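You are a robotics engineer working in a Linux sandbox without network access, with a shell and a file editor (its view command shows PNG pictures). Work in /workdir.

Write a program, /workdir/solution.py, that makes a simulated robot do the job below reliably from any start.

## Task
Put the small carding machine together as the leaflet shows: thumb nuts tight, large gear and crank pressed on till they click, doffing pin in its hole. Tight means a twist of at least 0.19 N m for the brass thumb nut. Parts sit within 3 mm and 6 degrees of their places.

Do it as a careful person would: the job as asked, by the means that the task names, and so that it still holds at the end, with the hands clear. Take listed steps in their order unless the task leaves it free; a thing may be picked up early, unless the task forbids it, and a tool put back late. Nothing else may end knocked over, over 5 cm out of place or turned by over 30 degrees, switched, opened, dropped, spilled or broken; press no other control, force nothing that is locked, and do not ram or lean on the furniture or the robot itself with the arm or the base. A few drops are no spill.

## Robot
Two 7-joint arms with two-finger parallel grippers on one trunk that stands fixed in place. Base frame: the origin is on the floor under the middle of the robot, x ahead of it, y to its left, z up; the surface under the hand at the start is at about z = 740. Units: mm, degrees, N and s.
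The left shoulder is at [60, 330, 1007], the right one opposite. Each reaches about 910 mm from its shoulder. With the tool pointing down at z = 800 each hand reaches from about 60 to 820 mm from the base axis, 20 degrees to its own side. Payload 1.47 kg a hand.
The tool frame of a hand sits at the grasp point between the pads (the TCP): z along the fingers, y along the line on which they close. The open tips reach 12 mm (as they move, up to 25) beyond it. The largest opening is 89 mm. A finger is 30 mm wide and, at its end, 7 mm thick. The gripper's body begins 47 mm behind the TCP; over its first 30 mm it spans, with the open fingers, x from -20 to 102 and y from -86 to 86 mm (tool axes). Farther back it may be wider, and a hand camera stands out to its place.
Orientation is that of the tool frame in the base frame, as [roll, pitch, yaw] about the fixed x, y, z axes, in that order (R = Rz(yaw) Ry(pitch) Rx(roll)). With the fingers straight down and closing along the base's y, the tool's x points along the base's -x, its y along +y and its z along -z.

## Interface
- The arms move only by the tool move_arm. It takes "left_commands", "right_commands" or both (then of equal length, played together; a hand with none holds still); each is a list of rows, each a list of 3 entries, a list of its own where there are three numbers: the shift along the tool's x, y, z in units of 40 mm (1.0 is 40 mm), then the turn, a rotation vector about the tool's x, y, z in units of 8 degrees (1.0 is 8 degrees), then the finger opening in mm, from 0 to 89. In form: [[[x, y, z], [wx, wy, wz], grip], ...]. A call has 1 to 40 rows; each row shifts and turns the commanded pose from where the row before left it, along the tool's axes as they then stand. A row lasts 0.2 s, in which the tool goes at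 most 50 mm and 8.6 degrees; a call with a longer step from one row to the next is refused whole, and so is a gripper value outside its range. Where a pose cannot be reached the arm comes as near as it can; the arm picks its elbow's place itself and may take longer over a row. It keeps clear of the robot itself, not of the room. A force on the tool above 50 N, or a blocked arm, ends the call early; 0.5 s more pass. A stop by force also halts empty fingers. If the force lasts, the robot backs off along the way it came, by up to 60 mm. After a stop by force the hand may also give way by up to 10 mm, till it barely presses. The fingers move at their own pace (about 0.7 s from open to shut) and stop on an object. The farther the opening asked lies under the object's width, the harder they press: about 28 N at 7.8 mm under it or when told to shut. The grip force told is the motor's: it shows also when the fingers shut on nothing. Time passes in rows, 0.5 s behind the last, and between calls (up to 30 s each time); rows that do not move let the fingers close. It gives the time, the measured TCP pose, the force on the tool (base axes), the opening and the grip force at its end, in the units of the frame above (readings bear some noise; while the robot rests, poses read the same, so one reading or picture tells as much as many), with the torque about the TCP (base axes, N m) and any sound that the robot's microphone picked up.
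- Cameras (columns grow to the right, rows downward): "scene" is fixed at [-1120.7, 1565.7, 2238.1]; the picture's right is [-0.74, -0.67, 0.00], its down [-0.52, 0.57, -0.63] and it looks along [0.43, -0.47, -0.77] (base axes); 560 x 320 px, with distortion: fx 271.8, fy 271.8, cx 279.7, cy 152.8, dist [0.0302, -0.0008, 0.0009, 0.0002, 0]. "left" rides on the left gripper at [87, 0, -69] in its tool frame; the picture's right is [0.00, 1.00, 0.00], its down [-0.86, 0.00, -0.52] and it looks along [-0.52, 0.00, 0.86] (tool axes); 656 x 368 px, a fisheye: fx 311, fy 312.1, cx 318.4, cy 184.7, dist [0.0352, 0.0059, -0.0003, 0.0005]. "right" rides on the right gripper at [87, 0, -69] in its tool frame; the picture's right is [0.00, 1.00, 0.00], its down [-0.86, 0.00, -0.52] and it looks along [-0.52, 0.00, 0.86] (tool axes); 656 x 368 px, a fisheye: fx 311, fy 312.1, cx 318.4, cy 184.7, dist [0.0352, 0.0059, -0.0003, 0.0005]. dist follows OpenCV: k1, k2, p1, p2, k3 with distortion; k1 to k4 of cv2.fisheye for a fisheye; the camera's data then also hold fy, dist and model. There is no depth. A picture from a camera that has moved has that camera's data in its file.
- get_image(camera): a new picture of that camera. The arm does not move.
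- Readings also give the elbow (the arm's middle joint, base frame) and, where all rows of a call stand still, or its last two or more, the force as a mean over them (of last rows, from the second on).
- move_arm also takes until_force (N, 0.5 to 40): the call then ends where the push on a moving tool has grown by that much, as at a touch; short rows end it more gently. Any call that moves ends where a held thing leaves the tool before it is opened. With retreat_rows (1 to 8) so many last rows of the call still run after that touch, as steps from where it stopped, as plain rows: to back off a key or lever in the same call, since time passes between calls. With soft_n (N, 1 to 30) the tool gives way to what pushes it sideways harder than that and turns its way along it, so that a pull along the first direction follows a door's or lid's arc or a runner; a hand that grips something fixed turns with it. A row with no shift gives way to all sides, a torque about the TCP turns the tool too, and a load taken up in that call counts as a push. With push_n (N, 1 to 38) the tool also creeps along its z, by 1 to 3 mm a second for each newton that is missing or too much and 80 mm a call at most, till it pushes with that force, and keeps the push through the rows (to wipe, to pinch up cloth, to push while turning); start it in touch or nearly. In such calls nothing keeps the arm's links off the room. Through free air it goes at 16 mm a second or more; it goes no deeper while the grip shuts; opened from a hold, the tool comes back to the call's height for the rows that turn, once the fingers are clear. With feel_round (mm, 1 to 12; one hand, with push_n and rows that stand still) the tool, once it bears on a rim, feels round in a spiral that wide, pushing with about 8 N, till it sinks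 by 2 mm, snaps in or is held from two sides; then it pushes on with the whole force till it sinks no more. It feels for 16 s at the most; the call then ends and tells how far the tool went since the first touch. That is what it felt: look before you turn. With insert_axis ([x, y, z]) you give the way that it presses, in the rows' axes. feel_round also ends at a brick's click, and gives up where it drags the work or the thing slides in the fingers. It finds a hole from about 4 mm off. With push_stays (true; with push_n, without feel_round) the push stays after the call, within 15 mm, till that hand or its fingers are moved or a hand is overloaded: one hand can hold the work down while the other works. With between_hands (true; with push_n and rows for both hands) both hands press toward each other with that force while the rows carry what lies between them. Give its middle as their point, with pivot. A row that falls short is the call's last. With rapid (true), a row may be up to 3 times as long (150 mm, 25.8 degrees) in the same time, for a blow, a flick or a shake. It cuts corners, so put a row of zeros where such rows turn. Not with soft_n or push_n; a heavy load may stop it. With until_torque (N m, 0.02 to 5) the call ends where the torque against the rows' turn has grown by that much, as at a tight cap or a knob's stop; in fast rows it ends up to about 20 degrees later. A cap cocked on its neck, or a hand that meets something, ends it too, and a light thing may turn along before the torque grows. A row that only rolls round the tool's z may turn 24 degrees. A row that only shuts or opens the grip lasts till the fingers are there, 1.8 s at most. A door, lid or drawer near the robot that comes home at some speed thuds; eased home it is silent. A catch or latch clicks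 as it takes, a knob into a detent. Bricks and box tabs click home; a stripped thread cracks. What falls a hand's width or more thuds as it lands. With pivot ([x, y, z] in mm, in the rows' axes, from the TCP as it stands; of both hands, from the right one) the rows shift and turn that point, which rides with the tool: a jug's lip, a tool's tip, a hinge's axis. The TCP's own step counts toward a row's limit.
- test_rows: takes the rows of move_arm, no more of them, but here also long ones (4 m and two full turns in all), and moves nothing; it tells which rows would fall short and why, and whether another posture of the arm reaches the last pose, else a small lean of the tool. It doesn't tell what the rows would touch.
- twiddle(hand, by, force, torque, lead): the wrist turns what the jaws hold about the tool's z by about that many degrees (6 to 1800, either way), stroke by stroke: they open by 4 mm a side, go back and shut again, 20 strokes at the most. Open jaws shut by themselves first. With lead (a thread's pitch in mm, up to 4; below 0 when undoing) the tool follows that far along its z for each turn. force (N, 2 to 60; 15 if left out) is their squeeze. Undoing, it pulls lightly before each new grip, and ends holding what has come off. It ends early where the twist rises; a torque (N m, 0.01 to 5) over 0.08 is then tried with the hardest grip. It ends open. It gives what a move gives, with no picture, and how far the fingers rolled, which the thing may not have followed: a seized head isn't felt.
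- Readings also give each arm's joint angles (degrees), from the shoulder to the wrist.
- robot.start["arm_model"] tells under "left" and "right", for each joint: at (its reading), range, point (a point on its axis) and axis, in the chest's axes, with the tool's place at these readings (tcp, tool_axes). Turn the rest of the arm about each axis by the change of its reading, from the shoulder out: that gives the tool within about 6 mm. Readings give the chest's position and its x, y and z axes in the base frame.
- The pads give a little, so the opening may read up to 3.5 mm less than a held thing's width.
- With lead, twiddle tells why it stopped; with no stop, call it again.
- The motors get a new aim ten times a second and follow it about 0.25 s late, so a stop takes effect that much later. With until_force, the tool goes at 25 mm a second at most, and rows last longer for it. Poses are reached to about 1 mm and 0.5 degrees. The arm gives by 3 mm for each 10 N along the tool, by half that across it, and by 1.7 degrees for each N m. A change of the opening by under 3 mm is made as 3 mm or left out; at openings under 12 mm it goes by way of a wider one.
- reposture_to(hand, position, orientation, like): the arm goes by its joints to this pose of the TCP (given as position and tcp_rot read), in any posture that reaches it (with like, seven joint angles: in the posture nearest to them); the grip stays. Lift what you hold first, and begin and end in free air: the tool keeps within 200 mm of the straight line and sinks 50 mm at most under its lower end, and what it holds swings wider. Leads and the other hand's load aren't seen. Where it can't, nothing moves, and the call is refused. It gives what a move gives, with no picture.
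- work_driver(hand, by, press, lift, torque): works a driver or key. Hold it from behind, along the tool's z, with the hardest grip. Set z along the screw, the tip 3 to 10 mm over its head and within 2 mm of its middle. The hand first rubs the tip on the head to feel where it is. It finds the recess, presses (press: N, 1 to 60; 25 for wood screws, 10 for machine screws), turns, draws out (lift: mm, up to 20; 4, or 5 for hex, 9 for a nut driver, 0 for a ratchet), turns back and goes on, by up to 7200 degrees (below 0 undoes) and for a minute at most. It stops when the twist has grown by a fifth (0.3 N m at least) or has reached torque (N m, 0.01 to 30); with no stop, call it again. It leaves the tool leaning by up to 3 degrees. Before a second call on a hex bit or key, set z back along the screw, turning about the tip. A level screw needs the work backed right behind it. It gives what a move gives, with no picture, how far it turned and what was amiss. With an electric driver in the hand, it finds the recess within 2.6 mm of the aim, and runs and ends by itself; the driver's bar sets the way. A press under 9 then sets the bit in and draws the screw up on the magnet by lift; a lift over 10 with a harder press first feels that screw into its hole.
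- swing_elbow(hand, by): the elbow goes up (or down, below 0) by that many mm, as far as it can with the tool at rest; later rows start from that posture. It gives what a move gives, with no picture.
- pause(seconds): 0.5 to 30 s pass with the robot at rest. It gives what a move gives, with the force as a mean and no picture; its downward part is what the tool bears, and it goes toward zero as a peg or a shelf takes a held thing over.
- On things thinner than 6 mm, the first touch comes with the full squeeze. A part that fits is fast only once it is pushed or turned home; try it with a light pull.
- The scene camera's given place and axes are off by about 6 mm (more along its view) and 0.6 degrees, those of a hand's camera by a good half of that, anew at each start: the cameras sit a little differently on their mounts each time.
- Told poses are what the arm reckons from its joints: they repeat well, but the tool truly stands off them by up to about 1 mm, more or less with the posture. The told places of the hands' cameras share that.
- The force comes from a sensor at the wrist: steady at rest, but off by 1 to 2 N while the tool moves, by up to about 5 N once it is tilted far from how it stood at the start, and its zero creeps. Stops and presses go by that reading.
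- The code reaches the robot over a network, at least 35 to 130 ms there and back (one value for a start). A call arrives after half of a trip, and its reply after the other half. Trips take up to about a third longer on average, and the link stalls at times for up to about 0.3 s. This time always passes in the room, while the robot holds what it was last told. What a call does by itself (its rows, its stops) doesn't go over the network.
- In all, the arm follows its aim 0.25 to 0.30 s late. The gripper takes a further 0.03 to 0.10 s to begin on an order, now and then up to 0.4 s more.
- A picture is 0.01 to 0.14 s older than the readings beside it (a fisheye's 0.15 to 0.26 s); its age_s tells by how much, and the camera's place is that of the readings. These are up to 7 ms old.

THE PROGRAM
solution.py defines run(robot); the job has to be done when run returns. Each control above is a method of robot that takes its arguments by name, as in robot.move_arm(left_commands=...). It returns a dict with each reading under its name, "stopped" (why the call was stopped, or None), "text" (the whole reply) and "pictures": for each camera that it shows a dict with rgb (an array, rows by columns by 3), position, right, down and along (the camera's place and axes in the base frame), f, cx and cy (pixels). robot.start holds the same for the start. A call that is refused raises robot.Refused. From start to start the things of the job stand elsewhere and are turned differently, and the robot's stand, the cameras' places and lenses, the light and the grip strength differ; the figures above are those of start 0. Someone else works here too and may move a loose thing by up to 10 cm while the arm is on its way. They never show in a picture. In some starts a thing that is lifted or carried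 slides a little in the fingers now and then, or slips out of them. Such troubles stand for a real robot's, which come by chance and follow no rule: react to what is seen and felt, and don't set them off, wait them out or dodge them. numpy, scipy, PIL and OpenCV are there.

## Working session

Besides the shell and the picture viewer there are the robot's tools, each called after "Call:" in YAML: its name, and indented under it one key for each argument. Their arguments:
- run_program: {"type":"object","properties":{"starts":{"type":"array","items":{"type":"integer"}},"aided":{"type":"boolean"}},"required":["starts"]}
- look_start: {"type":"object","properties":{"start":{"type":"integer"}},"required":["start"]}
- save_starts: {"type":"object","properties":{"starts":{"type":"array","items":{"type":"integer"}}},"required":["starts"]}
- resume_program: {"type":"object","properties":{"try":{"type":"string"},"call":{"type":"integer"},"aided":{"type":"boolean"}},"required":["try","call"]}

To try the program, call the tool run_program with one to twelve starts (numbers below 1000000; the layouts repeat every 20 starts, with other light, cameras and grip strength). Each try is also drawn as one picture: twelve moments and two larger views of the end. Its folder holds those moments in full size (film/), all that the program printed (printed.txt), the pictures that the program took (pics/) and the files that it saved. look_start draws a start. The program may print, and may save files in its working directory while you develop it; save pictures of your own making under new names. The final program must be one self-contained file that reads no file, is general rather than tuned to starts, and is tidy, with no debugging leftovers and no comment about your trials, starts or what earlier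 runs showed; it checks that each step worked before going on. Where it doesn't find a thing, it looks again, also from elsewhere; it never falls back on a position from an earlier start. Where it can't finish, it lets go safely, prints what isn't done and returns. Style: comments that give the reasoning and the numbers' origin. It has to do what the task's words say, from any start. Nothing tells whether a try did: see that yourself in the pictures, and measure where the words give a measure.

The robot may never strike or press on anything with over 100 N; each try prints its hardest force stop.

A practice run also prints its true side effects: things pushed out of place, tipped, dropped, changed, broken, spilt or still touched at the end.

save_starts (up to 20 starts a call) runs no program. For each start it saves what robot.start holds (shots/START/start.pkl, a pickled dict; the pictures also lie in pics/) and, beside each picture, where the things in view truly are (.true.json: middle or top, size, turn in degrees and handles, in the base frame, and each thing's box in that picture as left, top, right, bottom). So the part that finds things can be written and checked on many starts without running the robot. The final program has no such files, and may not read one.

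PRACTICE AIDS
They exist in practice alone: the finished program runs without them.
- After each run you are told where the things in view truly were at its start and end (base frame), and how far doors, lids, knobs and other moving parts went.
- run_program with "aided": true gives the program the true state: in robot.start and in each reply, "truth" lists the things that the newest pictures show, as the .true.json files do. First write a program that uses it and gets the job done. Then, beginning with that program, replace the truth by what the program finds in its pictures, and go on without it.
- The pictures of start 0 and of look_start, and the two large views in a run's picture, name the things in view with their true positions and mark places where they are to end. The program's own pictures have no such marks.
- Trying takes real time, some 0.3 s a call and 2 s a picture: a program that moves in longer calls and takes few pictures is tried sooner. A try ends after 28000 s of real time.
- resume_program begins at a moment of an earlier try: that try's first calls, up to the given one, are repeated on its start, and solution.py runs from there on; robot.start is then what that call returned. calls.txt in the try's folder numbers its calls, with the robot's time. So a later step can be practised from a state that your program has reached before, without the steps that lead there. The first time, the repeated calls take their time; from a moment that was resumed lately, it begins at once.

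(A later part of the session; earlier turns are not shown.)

Call:
run_program:
  starts: [20,21,22,23,24,25,26,27,28,29]
  aided: true

```text
start 20: the program ran to its end; ended at 70 s after 48 calls; force stops 0; side effects: none; picture: runs/017_start20/film.png
truly, at the start (base frame, mm): carder frame middle [530.0, -68.0, 792.0], turned -17.0 degrees; bronze bearing block middle [461.0, 321.0, 757.0], turned -90.0 degrees; bronze bearing block middle [416.0, 260.0, 757.0], turned -90.0 degrees; bronze bearing block middle [406.0, 320.0, 757.0], turned -90.0 degrees; bronze bearing block middle [362.0, 215.0, 757.0], turned -90.0 degrees; white feed pan middle [601.0, 245.0, 767.0], turned -90.0 degrees; small toothed roller middle [541.0, -279.0, 767.0], turned -80.0 degrees; large toothed drum middle [555.0, -404.0, 800.0], turned -80.0 degrees; dark cap rail middle [521.0, 420.0, 759.0], turned 0.0 degrees; black brush post middle [481.0, 281.0, 795.0], turned -90.0 degrees; dark cap rail middle [521.0, 376.0, 759.0], turned 0.0 degrees; black brush post middle [482.0, 245.0, 795.0], turned -90.0 degrees; small orange gear middle [431.0, -433.0, 755.0], turned 179.0 degrees; small packing brush middle [578.0, 330.0, 760.0], turned -90.0 degrees; red doffing pin middle [483.0, 207.0, 805.0], turned -90.0 degrees; brass thumb nut middle [353.0, 417.0, 755.0], turned -90.0 degrees
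truly, at the end (base frame, mm): carder frame middle [530.0, -68.0, 792.0], turned -17.0 degrees; bronze bearing block middle [461.0, 321.0, 757.0], turned -90.0 degrees; bronze bearing block middle [416.0, 260.0, 757.0], turned -90.0 degrees; bronze bearing block middle [406.0, 320.0, 757.0], turned -90.0 degrees; bronze bearing block middle [362.0, 215.0, 757.0], turned -90.0 degrees; white feed pan middle [601.0, 245.0, 767.0], turned -90.0 degrees; small toothed roller middle [541.0, -279.0, 767.0], turned -80.0 degrees; large toothed drum middle [555.0, -404.0, 800.0], turned -80.0 degrees; dark cap rail middle [521.0, 420.0, 759.0], turned 0.0 degrees; black brush post middle [481.0, 281.0, 795.0], turned -90.0 degrees; dark cap rail middle [521.0, 376.0, 759.0], turned 0.0 degrees; black brush post middle [482.0, 245.0, 795.0], turned -90.0 degrees; small orange gear middle [431.0, -433.0, 755.0], turned 179.0 degrees; small packing brush middle [578.0, 330.0, 760.0], turned -90.0 degrees; red doffing pin middle [483.0, 207.0, 805.0], turned -90.0 degrees; brass thumb nut middle [353.0, 417.0, 755.0], turned -90.0 degrees

start 21: the program ran to its end; ended at 77 s after 49 calls; force stops 0; side effects: none; picture: runs/017_start21/film.png
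truly, at the start (base frame, mm): carder frame middle [516.0, 101.0, 792.0], turned 49.0 degrees; bronze bearing block middle [502.0, 420.0, 757.0], turned -90.0 degrees; bronze bearing block middle [465.0, 337.0, 757.0], turned -144.0 degrees; bronze bearing block middle [447.0, 420.0, 757.0], turned -90.0 degrees; bronze bearing block middle [402.0, 315.0, 757.0], turned -90.0 degrees; white feed pan middle [641.0, 344.0, 767.0], turned -90.0 degrees; small toothed roller middle [618.0, -210.0, 767.0], turned -96.0 degrees; large toothed drum middle [598.0, -333.0, 800.0], turned -96.0 degrees; dark cap rail middle [562.0, 519.0, 759.0], turned 0.0 degrees; black brush post middle [522.0, 380.0, 795.0], turned -90.0 degrees; dark cap rail middle [562.0, 475.0, 759.0], turned 0.0 degrees; black brush post middle [522.0, 344.0, 795.0], turned -90.0 degrees; small orange gear middle [473.0, -302.0, 755.0], turned 178.0 degrees; small packing brush middle [619.0, 429.0, 760.0], turned -90.0 degrees; red doffing pin middle [524.0, 306.0, 805.0], turned -90.0 degrees; brass thumb nut middle [403.0, 558.0, 751.0], turned -174.0 degrees
truly, at the end (base frame, mm): carder frame middle [516.0, 101.0, 792.0], turned 49.0 degrees; bronze bearing block middle [502.0, 420.0, 757.0], turned -90.0 degrees; bronze bearing block middle [465.0, 337.0, 757.0], turned -144.0 degrees; bronze bearing block middle [447.0, 420.0, 757.0], turned -90.0 degrees; bronze bearing block middle [402.0, 315.0, 757.0], turned -90.0 degrees; white feed pan middle [641.0, 344.0, 767.0], turned -90.0 degrees; small toothed roller middle [618.0, -210.0, 767.0], turned -96.0 degrees; large toothed drum middle [598.0, -333.0, 800.0], turned -96.0 degrees; dark cap rail middle [562.0, 519.0, 759.0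], turned 0.0 degrees; black brush post middle [522.0, 380.0, 795.0], turned -90.0 degrees; dark cap rail middle [562.0, 475.0, 759.0], turned 0.0 degrees; black brush post middle [522.0, 344.0, 795.0], turned -90.0 degrees; small orange gear middle [473.0, -302.0, 755.0], turned 178.0 degrees; small packing brush middle [619.0, 429.0, 760.0], turned -90.0 degrees; red doffing pin middle [524.0, 306.0, 805.0], turned -90.0 degrees; brass thumb nut middle [403.0, 558.0, 751.0], turned -174.0 degrees

start 22: the program ran to its end; ended at 74 s after 48 calls; force stops 0; side effects: none; picture: runs/017_start22/film.png
truly, at the start (base frame, mm): carder frame middle [554.0, 4.0, 792.0], turned -34.0 degrees; bronze bearing block middle [499.0, 344.0, 757.0], turned -88.0 degrees; bronze bearing block middle [474.0, 243.0, 757.0], turned 3.0 degrees; bronze bearing block middle [444.0, 342.0, 757.0], turned -88.0 degrees; bronze bearing block middle [403.0, 235.0, 757.0], turned -88.0 degrees; white feed pan middle [640.0, 273.0, 767.0], turned -88.0 degrees; small toothed roller middle [606.0, -252.0, 767.0], turned -83.0 degrees; large toothed drum middle [613.0, -377.0, 800.0], turned -83.0 degrees; dark cap rail middle [555.0, 445.0, 759.0], turned 2.0 degrees; black brush post middle [520.0, 305.0, 795.0], turned -88.0 degrees; dark cap rail middle [557.0, 401.0, 759.0], turned 2.0 degrees; black brush post middle [522.0, 269.0, 795.0], turned -88.0 degrees; small orange gear middle [482.0, -404.0, 755.0], turned -123.0 degrees; small packing brush middle [615.0, 357.0, 760.0], turned -88.0 degrees; red doffing pin middle [525.0, 231.0, 805.0], turned -88.0 degrees; brass thumb nut middle [387.0, 437.0, 755.0], turned -88.0 degrees
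truly, at the end (base frame, mm): carder frame middle [554.0, 4.0, 792.0], turned -34.0 degrees; bronze bearing block middle [499.0, 344.0, 757.0], turned -88.0 degrees; bronze bearing block middle [474.0, 243.0, 757.0], turned 3.0 degrees; bronze bearing block middle [444.0, 342.0, 757.0], turned -88.0 degrees; bronze bearing block middle [403.0, 235.0, 757.0], turned -88.0 degrees; white feed pan middle [640.0, 273.0, 767.0], turned -88.0 degrees; small toothed roller middle [606.0, -252.0, 767.0], turned -83.0 degrees; large toothed drum middle [613.0, -377.0, 800.0], turned -83.0 degrees; dark cap rail middle [555.0, 445.0, 759.0], turned 2.0 degrees; black brush post middle [520.0, 305.0, 795.0], turned -88.0 degrees; dark cap rail middle [557.0, 401.0, 759.0], turned 2.0 degrees; black brush post middle [522.0, 269.0, 795.0], turned -88.0 degrees; small orange gear middle [482.0, -404.0, 755.0], turned -123.0 degrees; small packing brush middle [615.0, 357.0, 760.0], turned -88.0 degrees; red doffing pin middle [525.0, 231.0, 805.0], turned -88.0 degrees; brass thumb nut middle [387.0, 437.0, 755.0], turned -88.0 degrees

start 23: the program ran to its end; ended at 70 s after 48 calls; force stops 0; side effects: none; picture: runs/017_start23/film.png
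truly, at the start (base frame, mm): carder frame middle [434.0, 1.0, 792.0], turned -162.0 degrees; bronze bearing block middle [402.0, 320.0, 757.0], turned -90.0 degrees; bronze bearing block middle [382.0, 272.0, 757.0], turned 22.0 degrees; bronze bearing block middle [347.0, 320.0, 757.0], turned -90.0 degrees; bronze bearing block middle [302.0, 215.0, 757.0], turned -90.0 degrees; white feed pan middle [541.0, 244.0, 767.0], turned -90.0 degrees; small toothed roller middle [521.0, -218.0, 767.0], turned -93.0 degrees; large toothed drum middle [507.0, -342.0, 800.0], turned -93.0 degrees; dark cap rail middle [534.0, 455.0, 746.0], turned 0.0 degrees; black brush post middle [422.0, 280.0, 795.0], turned -90.0 degrees; dark cap rail middle [528.0, 386.0, 758.0], turned 7.0 degrees; black brush post middle [422.0, 244.0, 795.0], turned -90.0 degrees; small orange gear middle [371.0, -360.0, 755.0], turned -93.0 degrees; small packing brush middle [519.0, 329.0, 760.0], turned -90.0 degrees; red doffing pin middle [424.0, 206.0, 805.0], turned -90.0 degrees; brass thumb nut middle [278.0, 416.0, 755.0], turned -107.0 degrees
truly, at the end (base frame, mm): carder frame middle [434.0, 1.0, 792.0], turned -162.0 degrees; bronze bearing block middle [402.0, 320.0, 757.0], turned -90.0 degrees; bronze bearing block middle [382.0, 272.0, 757.0], turned 22.0 degrees; bronze bearing block middle [347.0, 320.0, 757.0], turned -90.0 degrees; bronze bearing block middle [302.0, 215.0, 757.0], turned -90.0 degrees; white feed pan middle [541.0, 244.0, 767.0], turned -90.0 degrees; small toothed roller middle [521.0, -218.0, 767.0], turned -93.0 degrees; large toothed drum middle [507.0, -342.0, 800.0], turned -93.0 degrees; dark cap rail middle [534.0, 455.0, 746.0], turned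 0.0 degrees; black brush post middle [422.0, 280.0, 795.0], turned -90.0 degrees; dark cap rail middle [528.0, 386.0, 758.0], turned 7.0 degrees; black brush post middle [422.0, 244.0, 795.0], turned -90.0 degrees; small orange gear middle [371.0, -360.0, 755.0], turned -93.0 degrees; small packing brush middle [519.0, 329.0, 760.0], turned -90.0 degrees; red doffing pin middle [424.0, 206.0, 805.0], turned -90.0 degrees; brass thumb nut middle [278.0, 416.0, 755.0], turned -107.0 degrees

start 24: the program ran to its end; ended at 70 s after 47 calls; force stops 0; side effects: none; picture: runs/017_start24/film.png
truly, at the start (base frame, mm): carder frame middle [533.0, -184.0, 792.0], turned 7.0 degrees; bronze bearing block middle [528.0, 218.0, 757.0], turned -169.0 degrees; bronze bearing block middle [497.0, 103.0, 757.0], turned -31.0 degrees; bronze bearing block middle [476.0, 197.0, 757.0], turned -86.0 degrees; bronze bearing block middle [477.0, 154.0, 757.0], turned -180.0 degrees; white feed pan middle [675.0, 134.0, 767.0], turned -86.0 degrees; small toothed roller middle [643.0, -434.0, 767.0], turned -94.0 degrees; large toothed drum middle [626.0, -558.0, 800.0], turned -94.0 degrees; dark cap rail middle [584.0, 304.0, 759.0], turned 4.0 degrees; black brush post middle [553.0, 162.0, 795.0], turned -86.0 degrees; dark cap rail middle [605.0, 271.0, 759.0], turned -177.0 degrees; black brush post middle [556.0, 126.0, 795.0], turned -86.0 degrees; small orange gear middle [490.0, -572.0, 755.0], turned -94.0 degrees; small packing brush middle [647.0, 218.0, 760.0], turned -86.0 degrees; red doffing pin middle [560.0, 89.0, 805.0], turned -86.0 degrees; brass thumb nut middle [399.0, 296.0, 755.0], turned 45.0 degrees
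truly, at the end (base frame, mm): carder frame middle [533.0, -184.0, 792.0], turned 7.0 degrees; bronze bearing block middle [528.0, 218.0, 757.0], turned -169.0 degrees; bronze bearing block middle [497.0, 103.0, 757.0], turned -31.0 degrees; bronze bearing block middle [476.0, 197.0, 757.0], turned -86.0 degrees; bronze bearing block middle [477.0, 154.0, 757.0], turned -180.0 degrees; white feed pan middle [675.0, 134.0, 767.0], turned -86.0 degrees; small toothed roller middle [643.0, -434.0, 767.0], turned -94.0 degrees; large toothed drum middle [626.0, -558.0, 800.0], turned -94.0 degrees; dark cap rail middle [584.0, 304.0, 759.0], turned 4.0 degrees; black brush post middle [553.0, 162.0, 795.0], turned -86.0 degrees; dark cap rail middle [605.0, 271.0, 759.0], turned -177.0 degrees; black brush post middle [556.0, 126.0, 795.0], turned -86.0 degrees; small orange gear middle [490.0, -572.0, 755.0], turned -94.0 degrees; small packing brush middle [647.0, 218.0, 760.0], turned -86.0 degrees; red doffing pin middle [560.0, 89.0, 805.0], turned -86.0 degrees; brass thumb nut middle [399.0, 296.0, 755.0], turned 45.0 degrees

start 25: the program crashed; ended at 54 s after 41 calls; force stops 0; side effects: none; picture: runs/017_start25/film.png
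truly, at the start (base frame, mm): carder frame middle [527.0, 85.0, 792.0], turned -89.0 degrees; bronze bearing block middle [407.0, 312.0, 757.0], turned 23.0 degrees; bronze bearing block middle [407.0, 360.0, 757.0], turned -90.0 degrees; bronze bearing block middle [397.0, 420.0, 757.0], turned -90.0 degrees; bronze bearing block middle [355.0, 357.0, 757.0], turned 9.0 degrees; white feed pan middle [591.0, 344.0, 767.0], turned -90.0 degrees; small toothed roller middle [558.0, -180.0, 767.0], turned -79.0 degrees; large toothed drum middle [574.0, -304.0, 800.0], turned -79.0 degrees; dark cap rail middle [524.0, 528.0, 759.0], turned -6.0 degrees; black brush post middle [472.0, 380.0, 795.0], turned -90.0 degrees; dark cap rail middle [512.0, 475.0, 759.0], turned 0.0 degrees; black brush post middle [472.0, 344.0, 795.0], turned -90.0 degrees; small orange gear middle [447.0, -354.0, 755.0], turned -79.0 degrees; small packing brush middle [569.0, 429.0, 760.0], turned -90.0 degrees; red doffing pin middle [474.0, 306.0, 805.0], turned -90.0 degrees; brass thumb nut middle [437.0, 418.0, 755.0], turned 87.0 degrees
truly, at the end (base frame, mm): carder frame middle [527.0, 85.0, 792.0], turned -89.0 degrees; bronze bearing block middle [407.0, 312.0, 757.0], turned 23.0 degrees; bronze bearing block middle [407.0, 360.0, 757.0], turned -90.0 degrees; bronze bearing block middle [397.0, 420.0, 757.0], turned -90.0 degrees; bronze bearing block middle [355.0, 357.0, 757.0], turned 9.0 degrees; white feed pan middle [591.0, 344.0, 767.0], turned -90.0 degrees; small toothed roller middle [558.0, -180.0, 767.0], turned -79.0 degrees; large toothed drum middle [574.0, -304.0, 800.0], turned -79.0 degrees; dark cap rail middle [524.0, 528.0, 759.0], turned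 -6.0 degrees; black brush post middle [472.0, 380.0, 795.0], turned -90.0 degrees; dark cap rail middle [512.0, 475.0, 759.0], turned 0.0 degrees; black brush post middle [472.0, 344.0, 795.0], turned -90.0 degrees; small orange gear middle [447.0, -354.0, 755.0], turned -79.0 degrees; small packing brush middle [569.0, 429.0, 760.0], turned -90.0 degrees; red doffing pin middle [474.0, 306.0, 805.0], turned -90.0 degrees; brass thumb nut middle [437.0, 418.0, 755.0], turned 87.0 degrees
Traceback (most recent call last):
  File "solution.py", line 635, in run
    A.go(moved(A.T,Z*100)); A.go(down(360,330*s,1100,90*s))
                            ~~~~^^^^^^^^^^^^^^^^^^^^^^^^^^^
  File "solution.py", line 549, in go
    raise Trouble(f"the {self.side} arm did not get through: {stopped or 'out of reach'}")
<run_path>.Trouble: the left arm did not get through: out of reach

start 26: the program ran to its end; ended at 74 s after 49 calls; force stops 0; side effects: none; picture: runs/017_start26/film.png
truly, at the start (base frame, mm): carder frame middle [495.0, -63.0, 792.0], turned -179.0 degrees; bronze bearing block middle [453.0, 284.0, 757.0], turned -91.0 degrees; bronze bearing block middle [434.0, 201.0, 757.0], turned 78.0 degrees; bronze bearing block middle [402.0, 258.0, 757.0], turned -50.0 degrees; bronze bearing block middle [351.0, 181.0, 757.0], turned -91.0 degrees; white feed pan middle [591.0, 205.0, 767.0], turned -91.0 degrees; small toothed roller middle [581.0, -335.0, 767.0], turned -107.0 degrees; large toothed drum middle [538.0, -453.0, 800.0], turned -107.0 degrees; dark cap rail middle [584.0, 376.0, 758.0], turned 179.0 degrees; black brush post middle [472.0, 243.0, 795.0], turned -91.0 degrees; dark cap rail middle [515.0, 337.0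, 759.0], turned -1.0 degrees; black brush post middle [472.0, 207.0, 795.0], turned -91.0 degrees; small orange gear middle [384.0, -450.0, 755.0], turned 89.0 degrees; small packing brush middle [570.0, 290.0, 760.0], turned -91.0 degrees; red doffing pin middle [473.0, 169.0, 805.0], turned -91.0 degrees; brass thumb nut middle [347.0, 383.0, 755.0], turned -91.0 degrees
truly, at the end (base frame, mm): carder frame middle [495.0, -63.0, 792.0], turned -179.0 degrees; bronze bearing block middle [453.0, 284.0, 757.0], turned -91.0 degrees; bronze bearing block middle [434.0, 201.0, 757.0], turned 78.0 degrees; bronze bearing block middle [402.0, 258.0, 757.0], turned -50.0 degrees; bronze bearing block middle [351.0, 181.0, 757.0], turned -91.0 degrees; white feed pan middle [591.0, 205.0, 767.0], turned -91.0 degrees; small toothed roller middle [581.0, -335.0, 767.0], turned -107.0 degrees; large toothed drum middle [538.0, -453.0, 800.0], turned -107.0 degrees; dark cap rail middle [584.0, 376.0, 758.0], turned 179.0 degrees; black brush post middle [472.0, 243.0, 795.0], turned -91.0 degrees; dark cap rail middle [515.0, 337.0, 759.0], turned -1.0 degrees; black brush post middle [472.0, 207.0, 795.0], turned -91.0 degrees; small orange gear middle [384.0, -450.0, 755.0], turned 89.0 degrees; small packing brush middle [570.0, 290.0, 760.0], turned -91.0 degrees; red doffing pin middle [473.0, 169.0, 805.0], turned -91.0 degrees; brass thumb nut middle [347.0, 383.0, 755.0], turned -91.0 degrees

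start 27: the program ran to its end; ended at 73 s after 48 calls; force stops 0; side effects: none; picture: runs/017_start27/film.png
truly, at the start (base frame, mm): carder frame middle [482.0, 30.0, 792.0], turned -27.0 degrees; bronze bearing block middle [446.0, 354.0, 757.0], turned -90.0 degrees; bronze bearing block middle [400.0, 294.0, 757.0], turned -90.0 degrees; bronze bearing block middle [389.0, 366.0, 757.0], turned 52.0 degrees; bronze bearing block middle [418.0, 243.0, 757.0], turned 1.0 degrees; white feed pan middle [584.0, 278.0, 767.0], turned -90.0 degrees; small toothed roller middle [539.0, -302.0, 767.0], turned -92.0 degrees; large toothed drum middle [526.0, -427.0, 800.0], turned -92.0 degrees; dark cap rail middle [506.0, 453.0, 759.0], turned 0.0 degrees; black brush post middle [466.0, 314.0, 795.0], turned -90.0 degrees; dark cap rail middle [506.0, 409.0, 759.0], turned 0.0 degrees; black brush post middle [465.0, 278.0, 795.0], turned -90.0 degrees; small orange gear middle [401.0, -413.0, 755.0], turned 178.0 degrees; small packing brush middle [563.0, 363.0, 760.0], turned -90.0 degrees; red doffing pin middle [467.0, 240.0, 805.0], turned -90.0 degrees; brass thumb nut middle [338.0, 451.0, 755.0], turned -90.0 degrees
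truly, at the end (base frame, mm): carder frame middle [482.0, 30.0, 792.0], turned -27.0 degrees; bronze bearing block middle [446.0, 354.0, 757.0], turned -90.0 degrees; bronze bearing block middle [400.0, 294.0, 757.0], turned -90.0 degrees; bronze bearing block middle [389.0, 366.0, 757.0], turned 52.0 degrees; bronze bearing block middle [418.0, 243.0, 757.0], turned 1.0 degrees; white feed pan middle [584.0, 278.0, 767.0], turned -90.0 degrees; small toothed roller middle [539.0, -302.0, 767.0], turned -92.0 degrees; large toothed drum middle [526.0, -427.0, 800.0], turned -92.0 degrees; dark cap rail middle [506.0, 453.0, 759.0], turned 0.0 degrees; black brush post middle [466.0, 314.0, 795.0], turned -90.0 degrees; dark cap rail middle [506.0, 409.0, 759.0], turned 0.0 degrees; black brush post middle [465.0, 278.0, 795.0], turned -90.0 degrees; small orange gear middle [401.0, -413.0, 755.0], turned 178.0 degrees; small packing brush middle [563.0, 363.0, 760.0], turned -90.0 degrees; red doffing pin middle [467.0, 240.0, 805.0], turned -90.0 degrees; brass thumb nut middle [338.0, 451.0, 755.0], turned -90.0 degrees

start 28: the program crashed; ended at 7 s after 4 calls; force stops 0; side effects: none; picture: runs/017_start28/film.png
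truly, at the start (base frame, mm): carder frame middle [463.0, 39.0, 792.0], turned -88.0 degrees; bronze bearing block middle [414.0, 390.0, 757.0], turned -89.0 degrees; bronze bearing block middle [369.0, 330.0, 757.0], turned -89.0 degrees; bronze bearing block middle [359.0, 390.0, 757.0], turned -89.0 degrees; bronze bearing block middle [315.0, 284.0, 757.0], turned -89.0 degrees; white feed pan middle [553.0, 316.0, 767.0], turned -89.0 degrees; small toothed roller middle [520.0, -231.0, 767.0], turned -89.0 degrees; large toothed drum middle [515.0, -356.0, 800.0], turned -89.0 degrees; dark cap rail middle [510.0, 483.0, 759.0], turned 3.0 degrees; black brush post middle [434.0, 350.0, 795.0], turned -89.0 degrees; dark cap rail middle [473.0, 446.0, 759.0], turned 1.0 degrees; black brush post middle [434.0, 314.0, 795.0], turned -89.0 degrees; small orange gear middle [378.0, -403.0, 755.0], turned -101.0 degrees; small packing brush middle [530.0, 400.0, 760.0], turned -89.0 degrees; red doffing pin middle [437.0, 276.0, 805.0], turned -89.0 degrees; brass thumb nut middle [348.0, 501.0, 755.0], turned 23.0 degrees
truly, at the end (base frame, mm): carder frame middle [463.0, 39.0, 792.0], turned -88.0 degrees; bronze bearing block middle [414.0, 390.0, 757.0], turned -89.0 degrees; bronze bearing block middle [369.0, 330.0, 757.0], turned -89.0 degrees; bronze bearing block middle [359.0, 390.0, 757.0], turned -89.0 degrees; bronze bearing block middle [315.0, 284.0, 757.0], turned -89.0 degrees; white feed pan middle [553.0, 316.0, 767.0], turned -89.0 degrees; small toothed roller middle [520.0, -231.0, 767.0], turned -89.0 degrees; large toothed drum middle [515.0, -356.0, 800.0], turned -89.0 degrees; dark cap rail middle [510.0, 483.0, 759.0], turned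 3.0 degrees; black brush post middle [434.0, 350.0, 795.0], turned -89.0 degrees; dark cap rail middle [473.0, 446.0, 759.0], turned 1.0 degrees; black brush post middle [434.0, 314.0, 795.0], turned -89.0 degrees; small orange gear middle [378.0, -403.0, 755.0], turned -101.0 degrees; small packing brush middle [530.0, 400.0, 760.0], turned -89.0 degrees; red doffing pin middle [437.0, 276.0, 805.0], turned -89.0 degrees; brass thumb nut middle [348.0, 501.0, 755.0], turned 23.0 degrees
Traceback (most recent call last):
  File "solution.py", line 627, in run
    for A in (L,R): A.go(down(360,300*A.outward,1130,35*A.outward))
                    ~~~~^^^^^^^^^^^^^^^^^^^^^^^^^^^^^^^^^^^^^^^^^^^
  File "solution.py", line 549, in go
    raise Trouble(f"the {self.side} arm did not get through: {stopped or 'out of reach'}")
<run_path>.Trouble: the right arm did not get through: stopped in row 7 (right hand): the arm was blocked (forearm on something outside); the commanded pose is now the measured one

start 29: the program ran to its end; ended at 68 s after 47 calls; force stops 0; side effects: none; picture: runs/017_start29/film.png
truly, at the start (base frame, mm): carder frame middle [604.0, -133.0, 792.0], turned -24.0 degrees; bronze bearing block middle [552.0, 220.0, 757.0], turned -90.0 degrees; bronze bearing block middle [508.0, 126.0, 757.0], turned 163.0 degrees; bronze bearing block middle [497.0, 220.0, 757.0], turned -90.0 degrees; bronze bearing block middle [451.0, 145.0, 757.0], turned -173.0 degrees; white feed pan middle [691.0, 144.0, 767.0], turned -90.0 degrees; small toothed roller middle [660.0, -404.0, 767.0], turned -90.0 degrees; large toothed drum middle [652.0, -529.0, 800.0], turned -90.0 degrees; dark cap rail middle [612.0, 319.0, 759.0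], turned 0.0 degrees; black brush post middle [572.0, 180.0, 795.0], turned -90.0 degrees; dark cap rail middle [612.0, 275.0, 759.0], turned 0.0 degrees; black brush post middle [572.0, 144.0, 795.0], turned -90.0 degrees; small orange gear middle [508.0, -543.0, 755.0], turned 53.0 degrees; small packing brush middle [669.0, 229.0, 760.0], turned -90.0 degrees; red doffing pin middle [574.0, 106.0, 805.0], turned -90.0 degrees; brass thumb nut middle [444.0, 317.0, 755.0], turned -90.0 degrees
truly, at the end (base frame, mm): carder frame middle [604.0, -133.0, 792.0], turned -24.0 degrees; bronze bearing block middle [552.0, 220.0, 757.0], turned -90.0 degrees; bronze bearing block middle [508.0, 126.0, 757.0], turned 163.0 degrees; bronze bearing block middle [497.0, 220.0, 757.0], turned -90.0 degrees; bronze bearing block middle [451.0, 145.0, 757.0], turned -173.0 degrees; white feed pan middle [691.0, 144.0, 767.0], turned -90.0 degrees; small toothed roller middle [660.0, -404.0, 767.0], turned -90.0 degrees; large toothed drum middle [652.0, -529.0, 800.0], turned -90.0 degrees; dark cap rail middle [612.0, 319.0, 759.0], turned 0.0 degrees; black brush post middle [572.0, 180.0, 795.0], turned -90.0 degrees; dark cap rail middle [612.0, 275.0, 759.0], turned 0.0 degrees; black brush post middle [572.0, 144.0, 795.0], turned -90.0 degrees; small orange gear middle [508.0, -543.0, 755.0], turned 53.0 degrees; small packing brush middle [669.0, 229.0, 760.0], turned -90.0 degrees; red doffing pin middle [574.0, 106.0, 805.0], turned -90.0 degrees; brass thumb nut middle [444.0, 317.0, 755.0], turned -90.0 degrees
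```

```bash
cd /workdir && ls -la . src dev runs | head -120
```

```text
.:
total 76
drwxr-xr-x  9 agent agent  4096 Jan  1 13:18 .
drwxr-xr-x 22 root  root   4096 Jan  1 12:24 ..
drwxr-xr-x  2 agent agent  4096 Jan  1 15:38 dev
drwxr-xr-x  2 agent agent  4096 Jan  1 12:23 pics
drwxr-xr-x 27 agent agent  4096 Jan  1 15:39 runs
drwxr-xr-x 22 agent agent  4096 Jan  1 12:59 shots
-rw-r--r--  1 agent agent 31167 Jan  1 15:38 solution.py
drwxr-xr-x  2 agent agent  4096 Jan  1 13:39 src
drwxr-xr-x  3 agent agent  4096 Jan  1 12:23 start0
drwxr-xr-x  2 agent agent  4096 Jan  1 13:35 tmp

dev:
total 84
drwxr-xr-x 2 agent agent 4096 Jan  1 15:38 .
drwxr-xr-x 9 agent agent 4096 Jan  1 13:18 ..
-rw-r--r-- 1 agent agent 3284 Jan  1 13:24 armx.py
-rw-r--r-- 1 agent agent 2296 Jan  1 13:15 ba.py
-rw-r--r-- 1 agent agent 2356 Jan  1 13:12 base.py
-rw-r--r-- 1 agent agent  689 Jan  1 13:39 build.py
-rw-r--r-- 1 agent agent 1456 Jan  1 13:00 cam.py
-rw-r--r-- 1 agent agent 3689 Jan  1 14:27 debug.py
-rw-r--r-- 1 agent agent 1569 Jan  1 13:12 e1.py
-rw-r--r-- 1 agent agent 1181 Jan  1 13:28 e2.py
-rw-r--r-- 1 agent agent 1447 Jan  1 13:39 e3.py
-rw-r--r-- 1 agent agent 1277 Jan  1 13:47 e4.py
-rw-r--r-- 1 agent agent 1015 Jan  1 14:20 e5.py
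-rw-r--r-- 1 agent agent 2191 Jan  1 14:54 e6.py
-rw-r--r-- 1 agent agent 1530 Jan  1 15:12 e7.py
-rw-r--r-- 1 agent agent 2338 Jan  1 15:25 e8.py
-rw-r--r-- 1 agent agent 4833 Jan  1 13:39 lib.py
-rw-r--r-- 1 agent agent 1207 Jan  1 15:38 s1.py
-rw-r--r-- 1 agent agent 4602 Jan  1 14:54 x.py

runs:
total 108
drwxr-xr-x 27 agent agent 4096 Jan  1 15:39 .
drwxr-xr-x  9 agent agent 4096 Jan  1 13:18 ..
drwxr-xr-x  3 agent agent 4096 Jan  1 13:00 002_start1
drwxr-xr-x  4 agent agent 4096 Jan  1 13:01 003_start0
drwxr-xr-x  4 agent agent 4096 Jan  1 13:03 004_start0
drwxr-xr-x  4 agent agent 4096 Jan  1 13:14 005_start14
drwxr-xr-x  4 agent agent 4096 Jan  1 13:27 006_start14
drwxr-xr-x  4 agent agent 4096 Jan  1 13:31 007_start14
drwxr-xr-x  4 agent agent 4096 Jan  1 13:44 008_start14
drwxr-xr-x  4 agent agent 4096 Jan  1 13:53 009_start14
drwxr-xr-x  4 agent agent 4096 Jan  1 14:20 010_start14
drwxr-xr-x  4 agent agent 4096 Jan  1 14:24 011_start14
drwxr-xr-x  4 agent agent 4096 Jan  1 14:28 012_start14
drwxr-xr-x  4 agent agent 4096 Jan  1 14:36 013_start14
drwxr-xr-x  4 agent agent 4096 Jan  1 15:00 014_start14
drwxr-xr-x  4 agent agent 4096 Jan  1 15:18 015_start14
drwxr-xr-x  4 agent agent 4096 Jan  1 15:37 016_start14
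drwxr-xr-x  4 agent agent 4096 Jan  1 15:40 017_start20
drwxr-xr-x  4 agent agent 4096 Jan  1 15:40 017_start21
drwxr-xr-x  4 agent agent 4096 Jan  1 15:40 017_start22
drwxr-xr-x  4 agent agent 4096 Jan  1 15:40 017_start23
drwxr-xr-x  4 agent agent 4096 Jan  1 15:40 017_start24
drwxr-xr-x  4 agent agent 4096 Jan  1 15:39 017_start25
drwxr-xr-x  4 agent agent 4096 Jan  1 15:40 017_start26
drwxr-xr-x  4 agent agent 4096 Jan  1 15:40 017_start27
drwxr-xr-x  4 agent agent 4096 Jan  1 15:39 017_start28
drwxr-xr-x  4 agent agent 4096 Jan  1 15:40 017_start29

src:
total 44
drwxr-xr-x 2 agent agent 4096 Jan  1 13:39 .
drwxr-xr-x 9 agent agent 4096 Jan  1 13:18 ..
-rw-r--r-- 1 agent agent 2238 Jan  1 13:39 10_geometry.py
-rw-r--r-- 1 agent agent 7744 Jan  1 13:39 20_shapes.py
-rw-r--r-- 1 agent agent 2769 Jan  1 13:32 25_parts.py
-rw-r--r-- 1 agent agent 8794 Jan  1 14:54 30_pictures.py
-rw-r--r-- 1 agent agent 4714 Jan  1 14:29 50_arm.py
```

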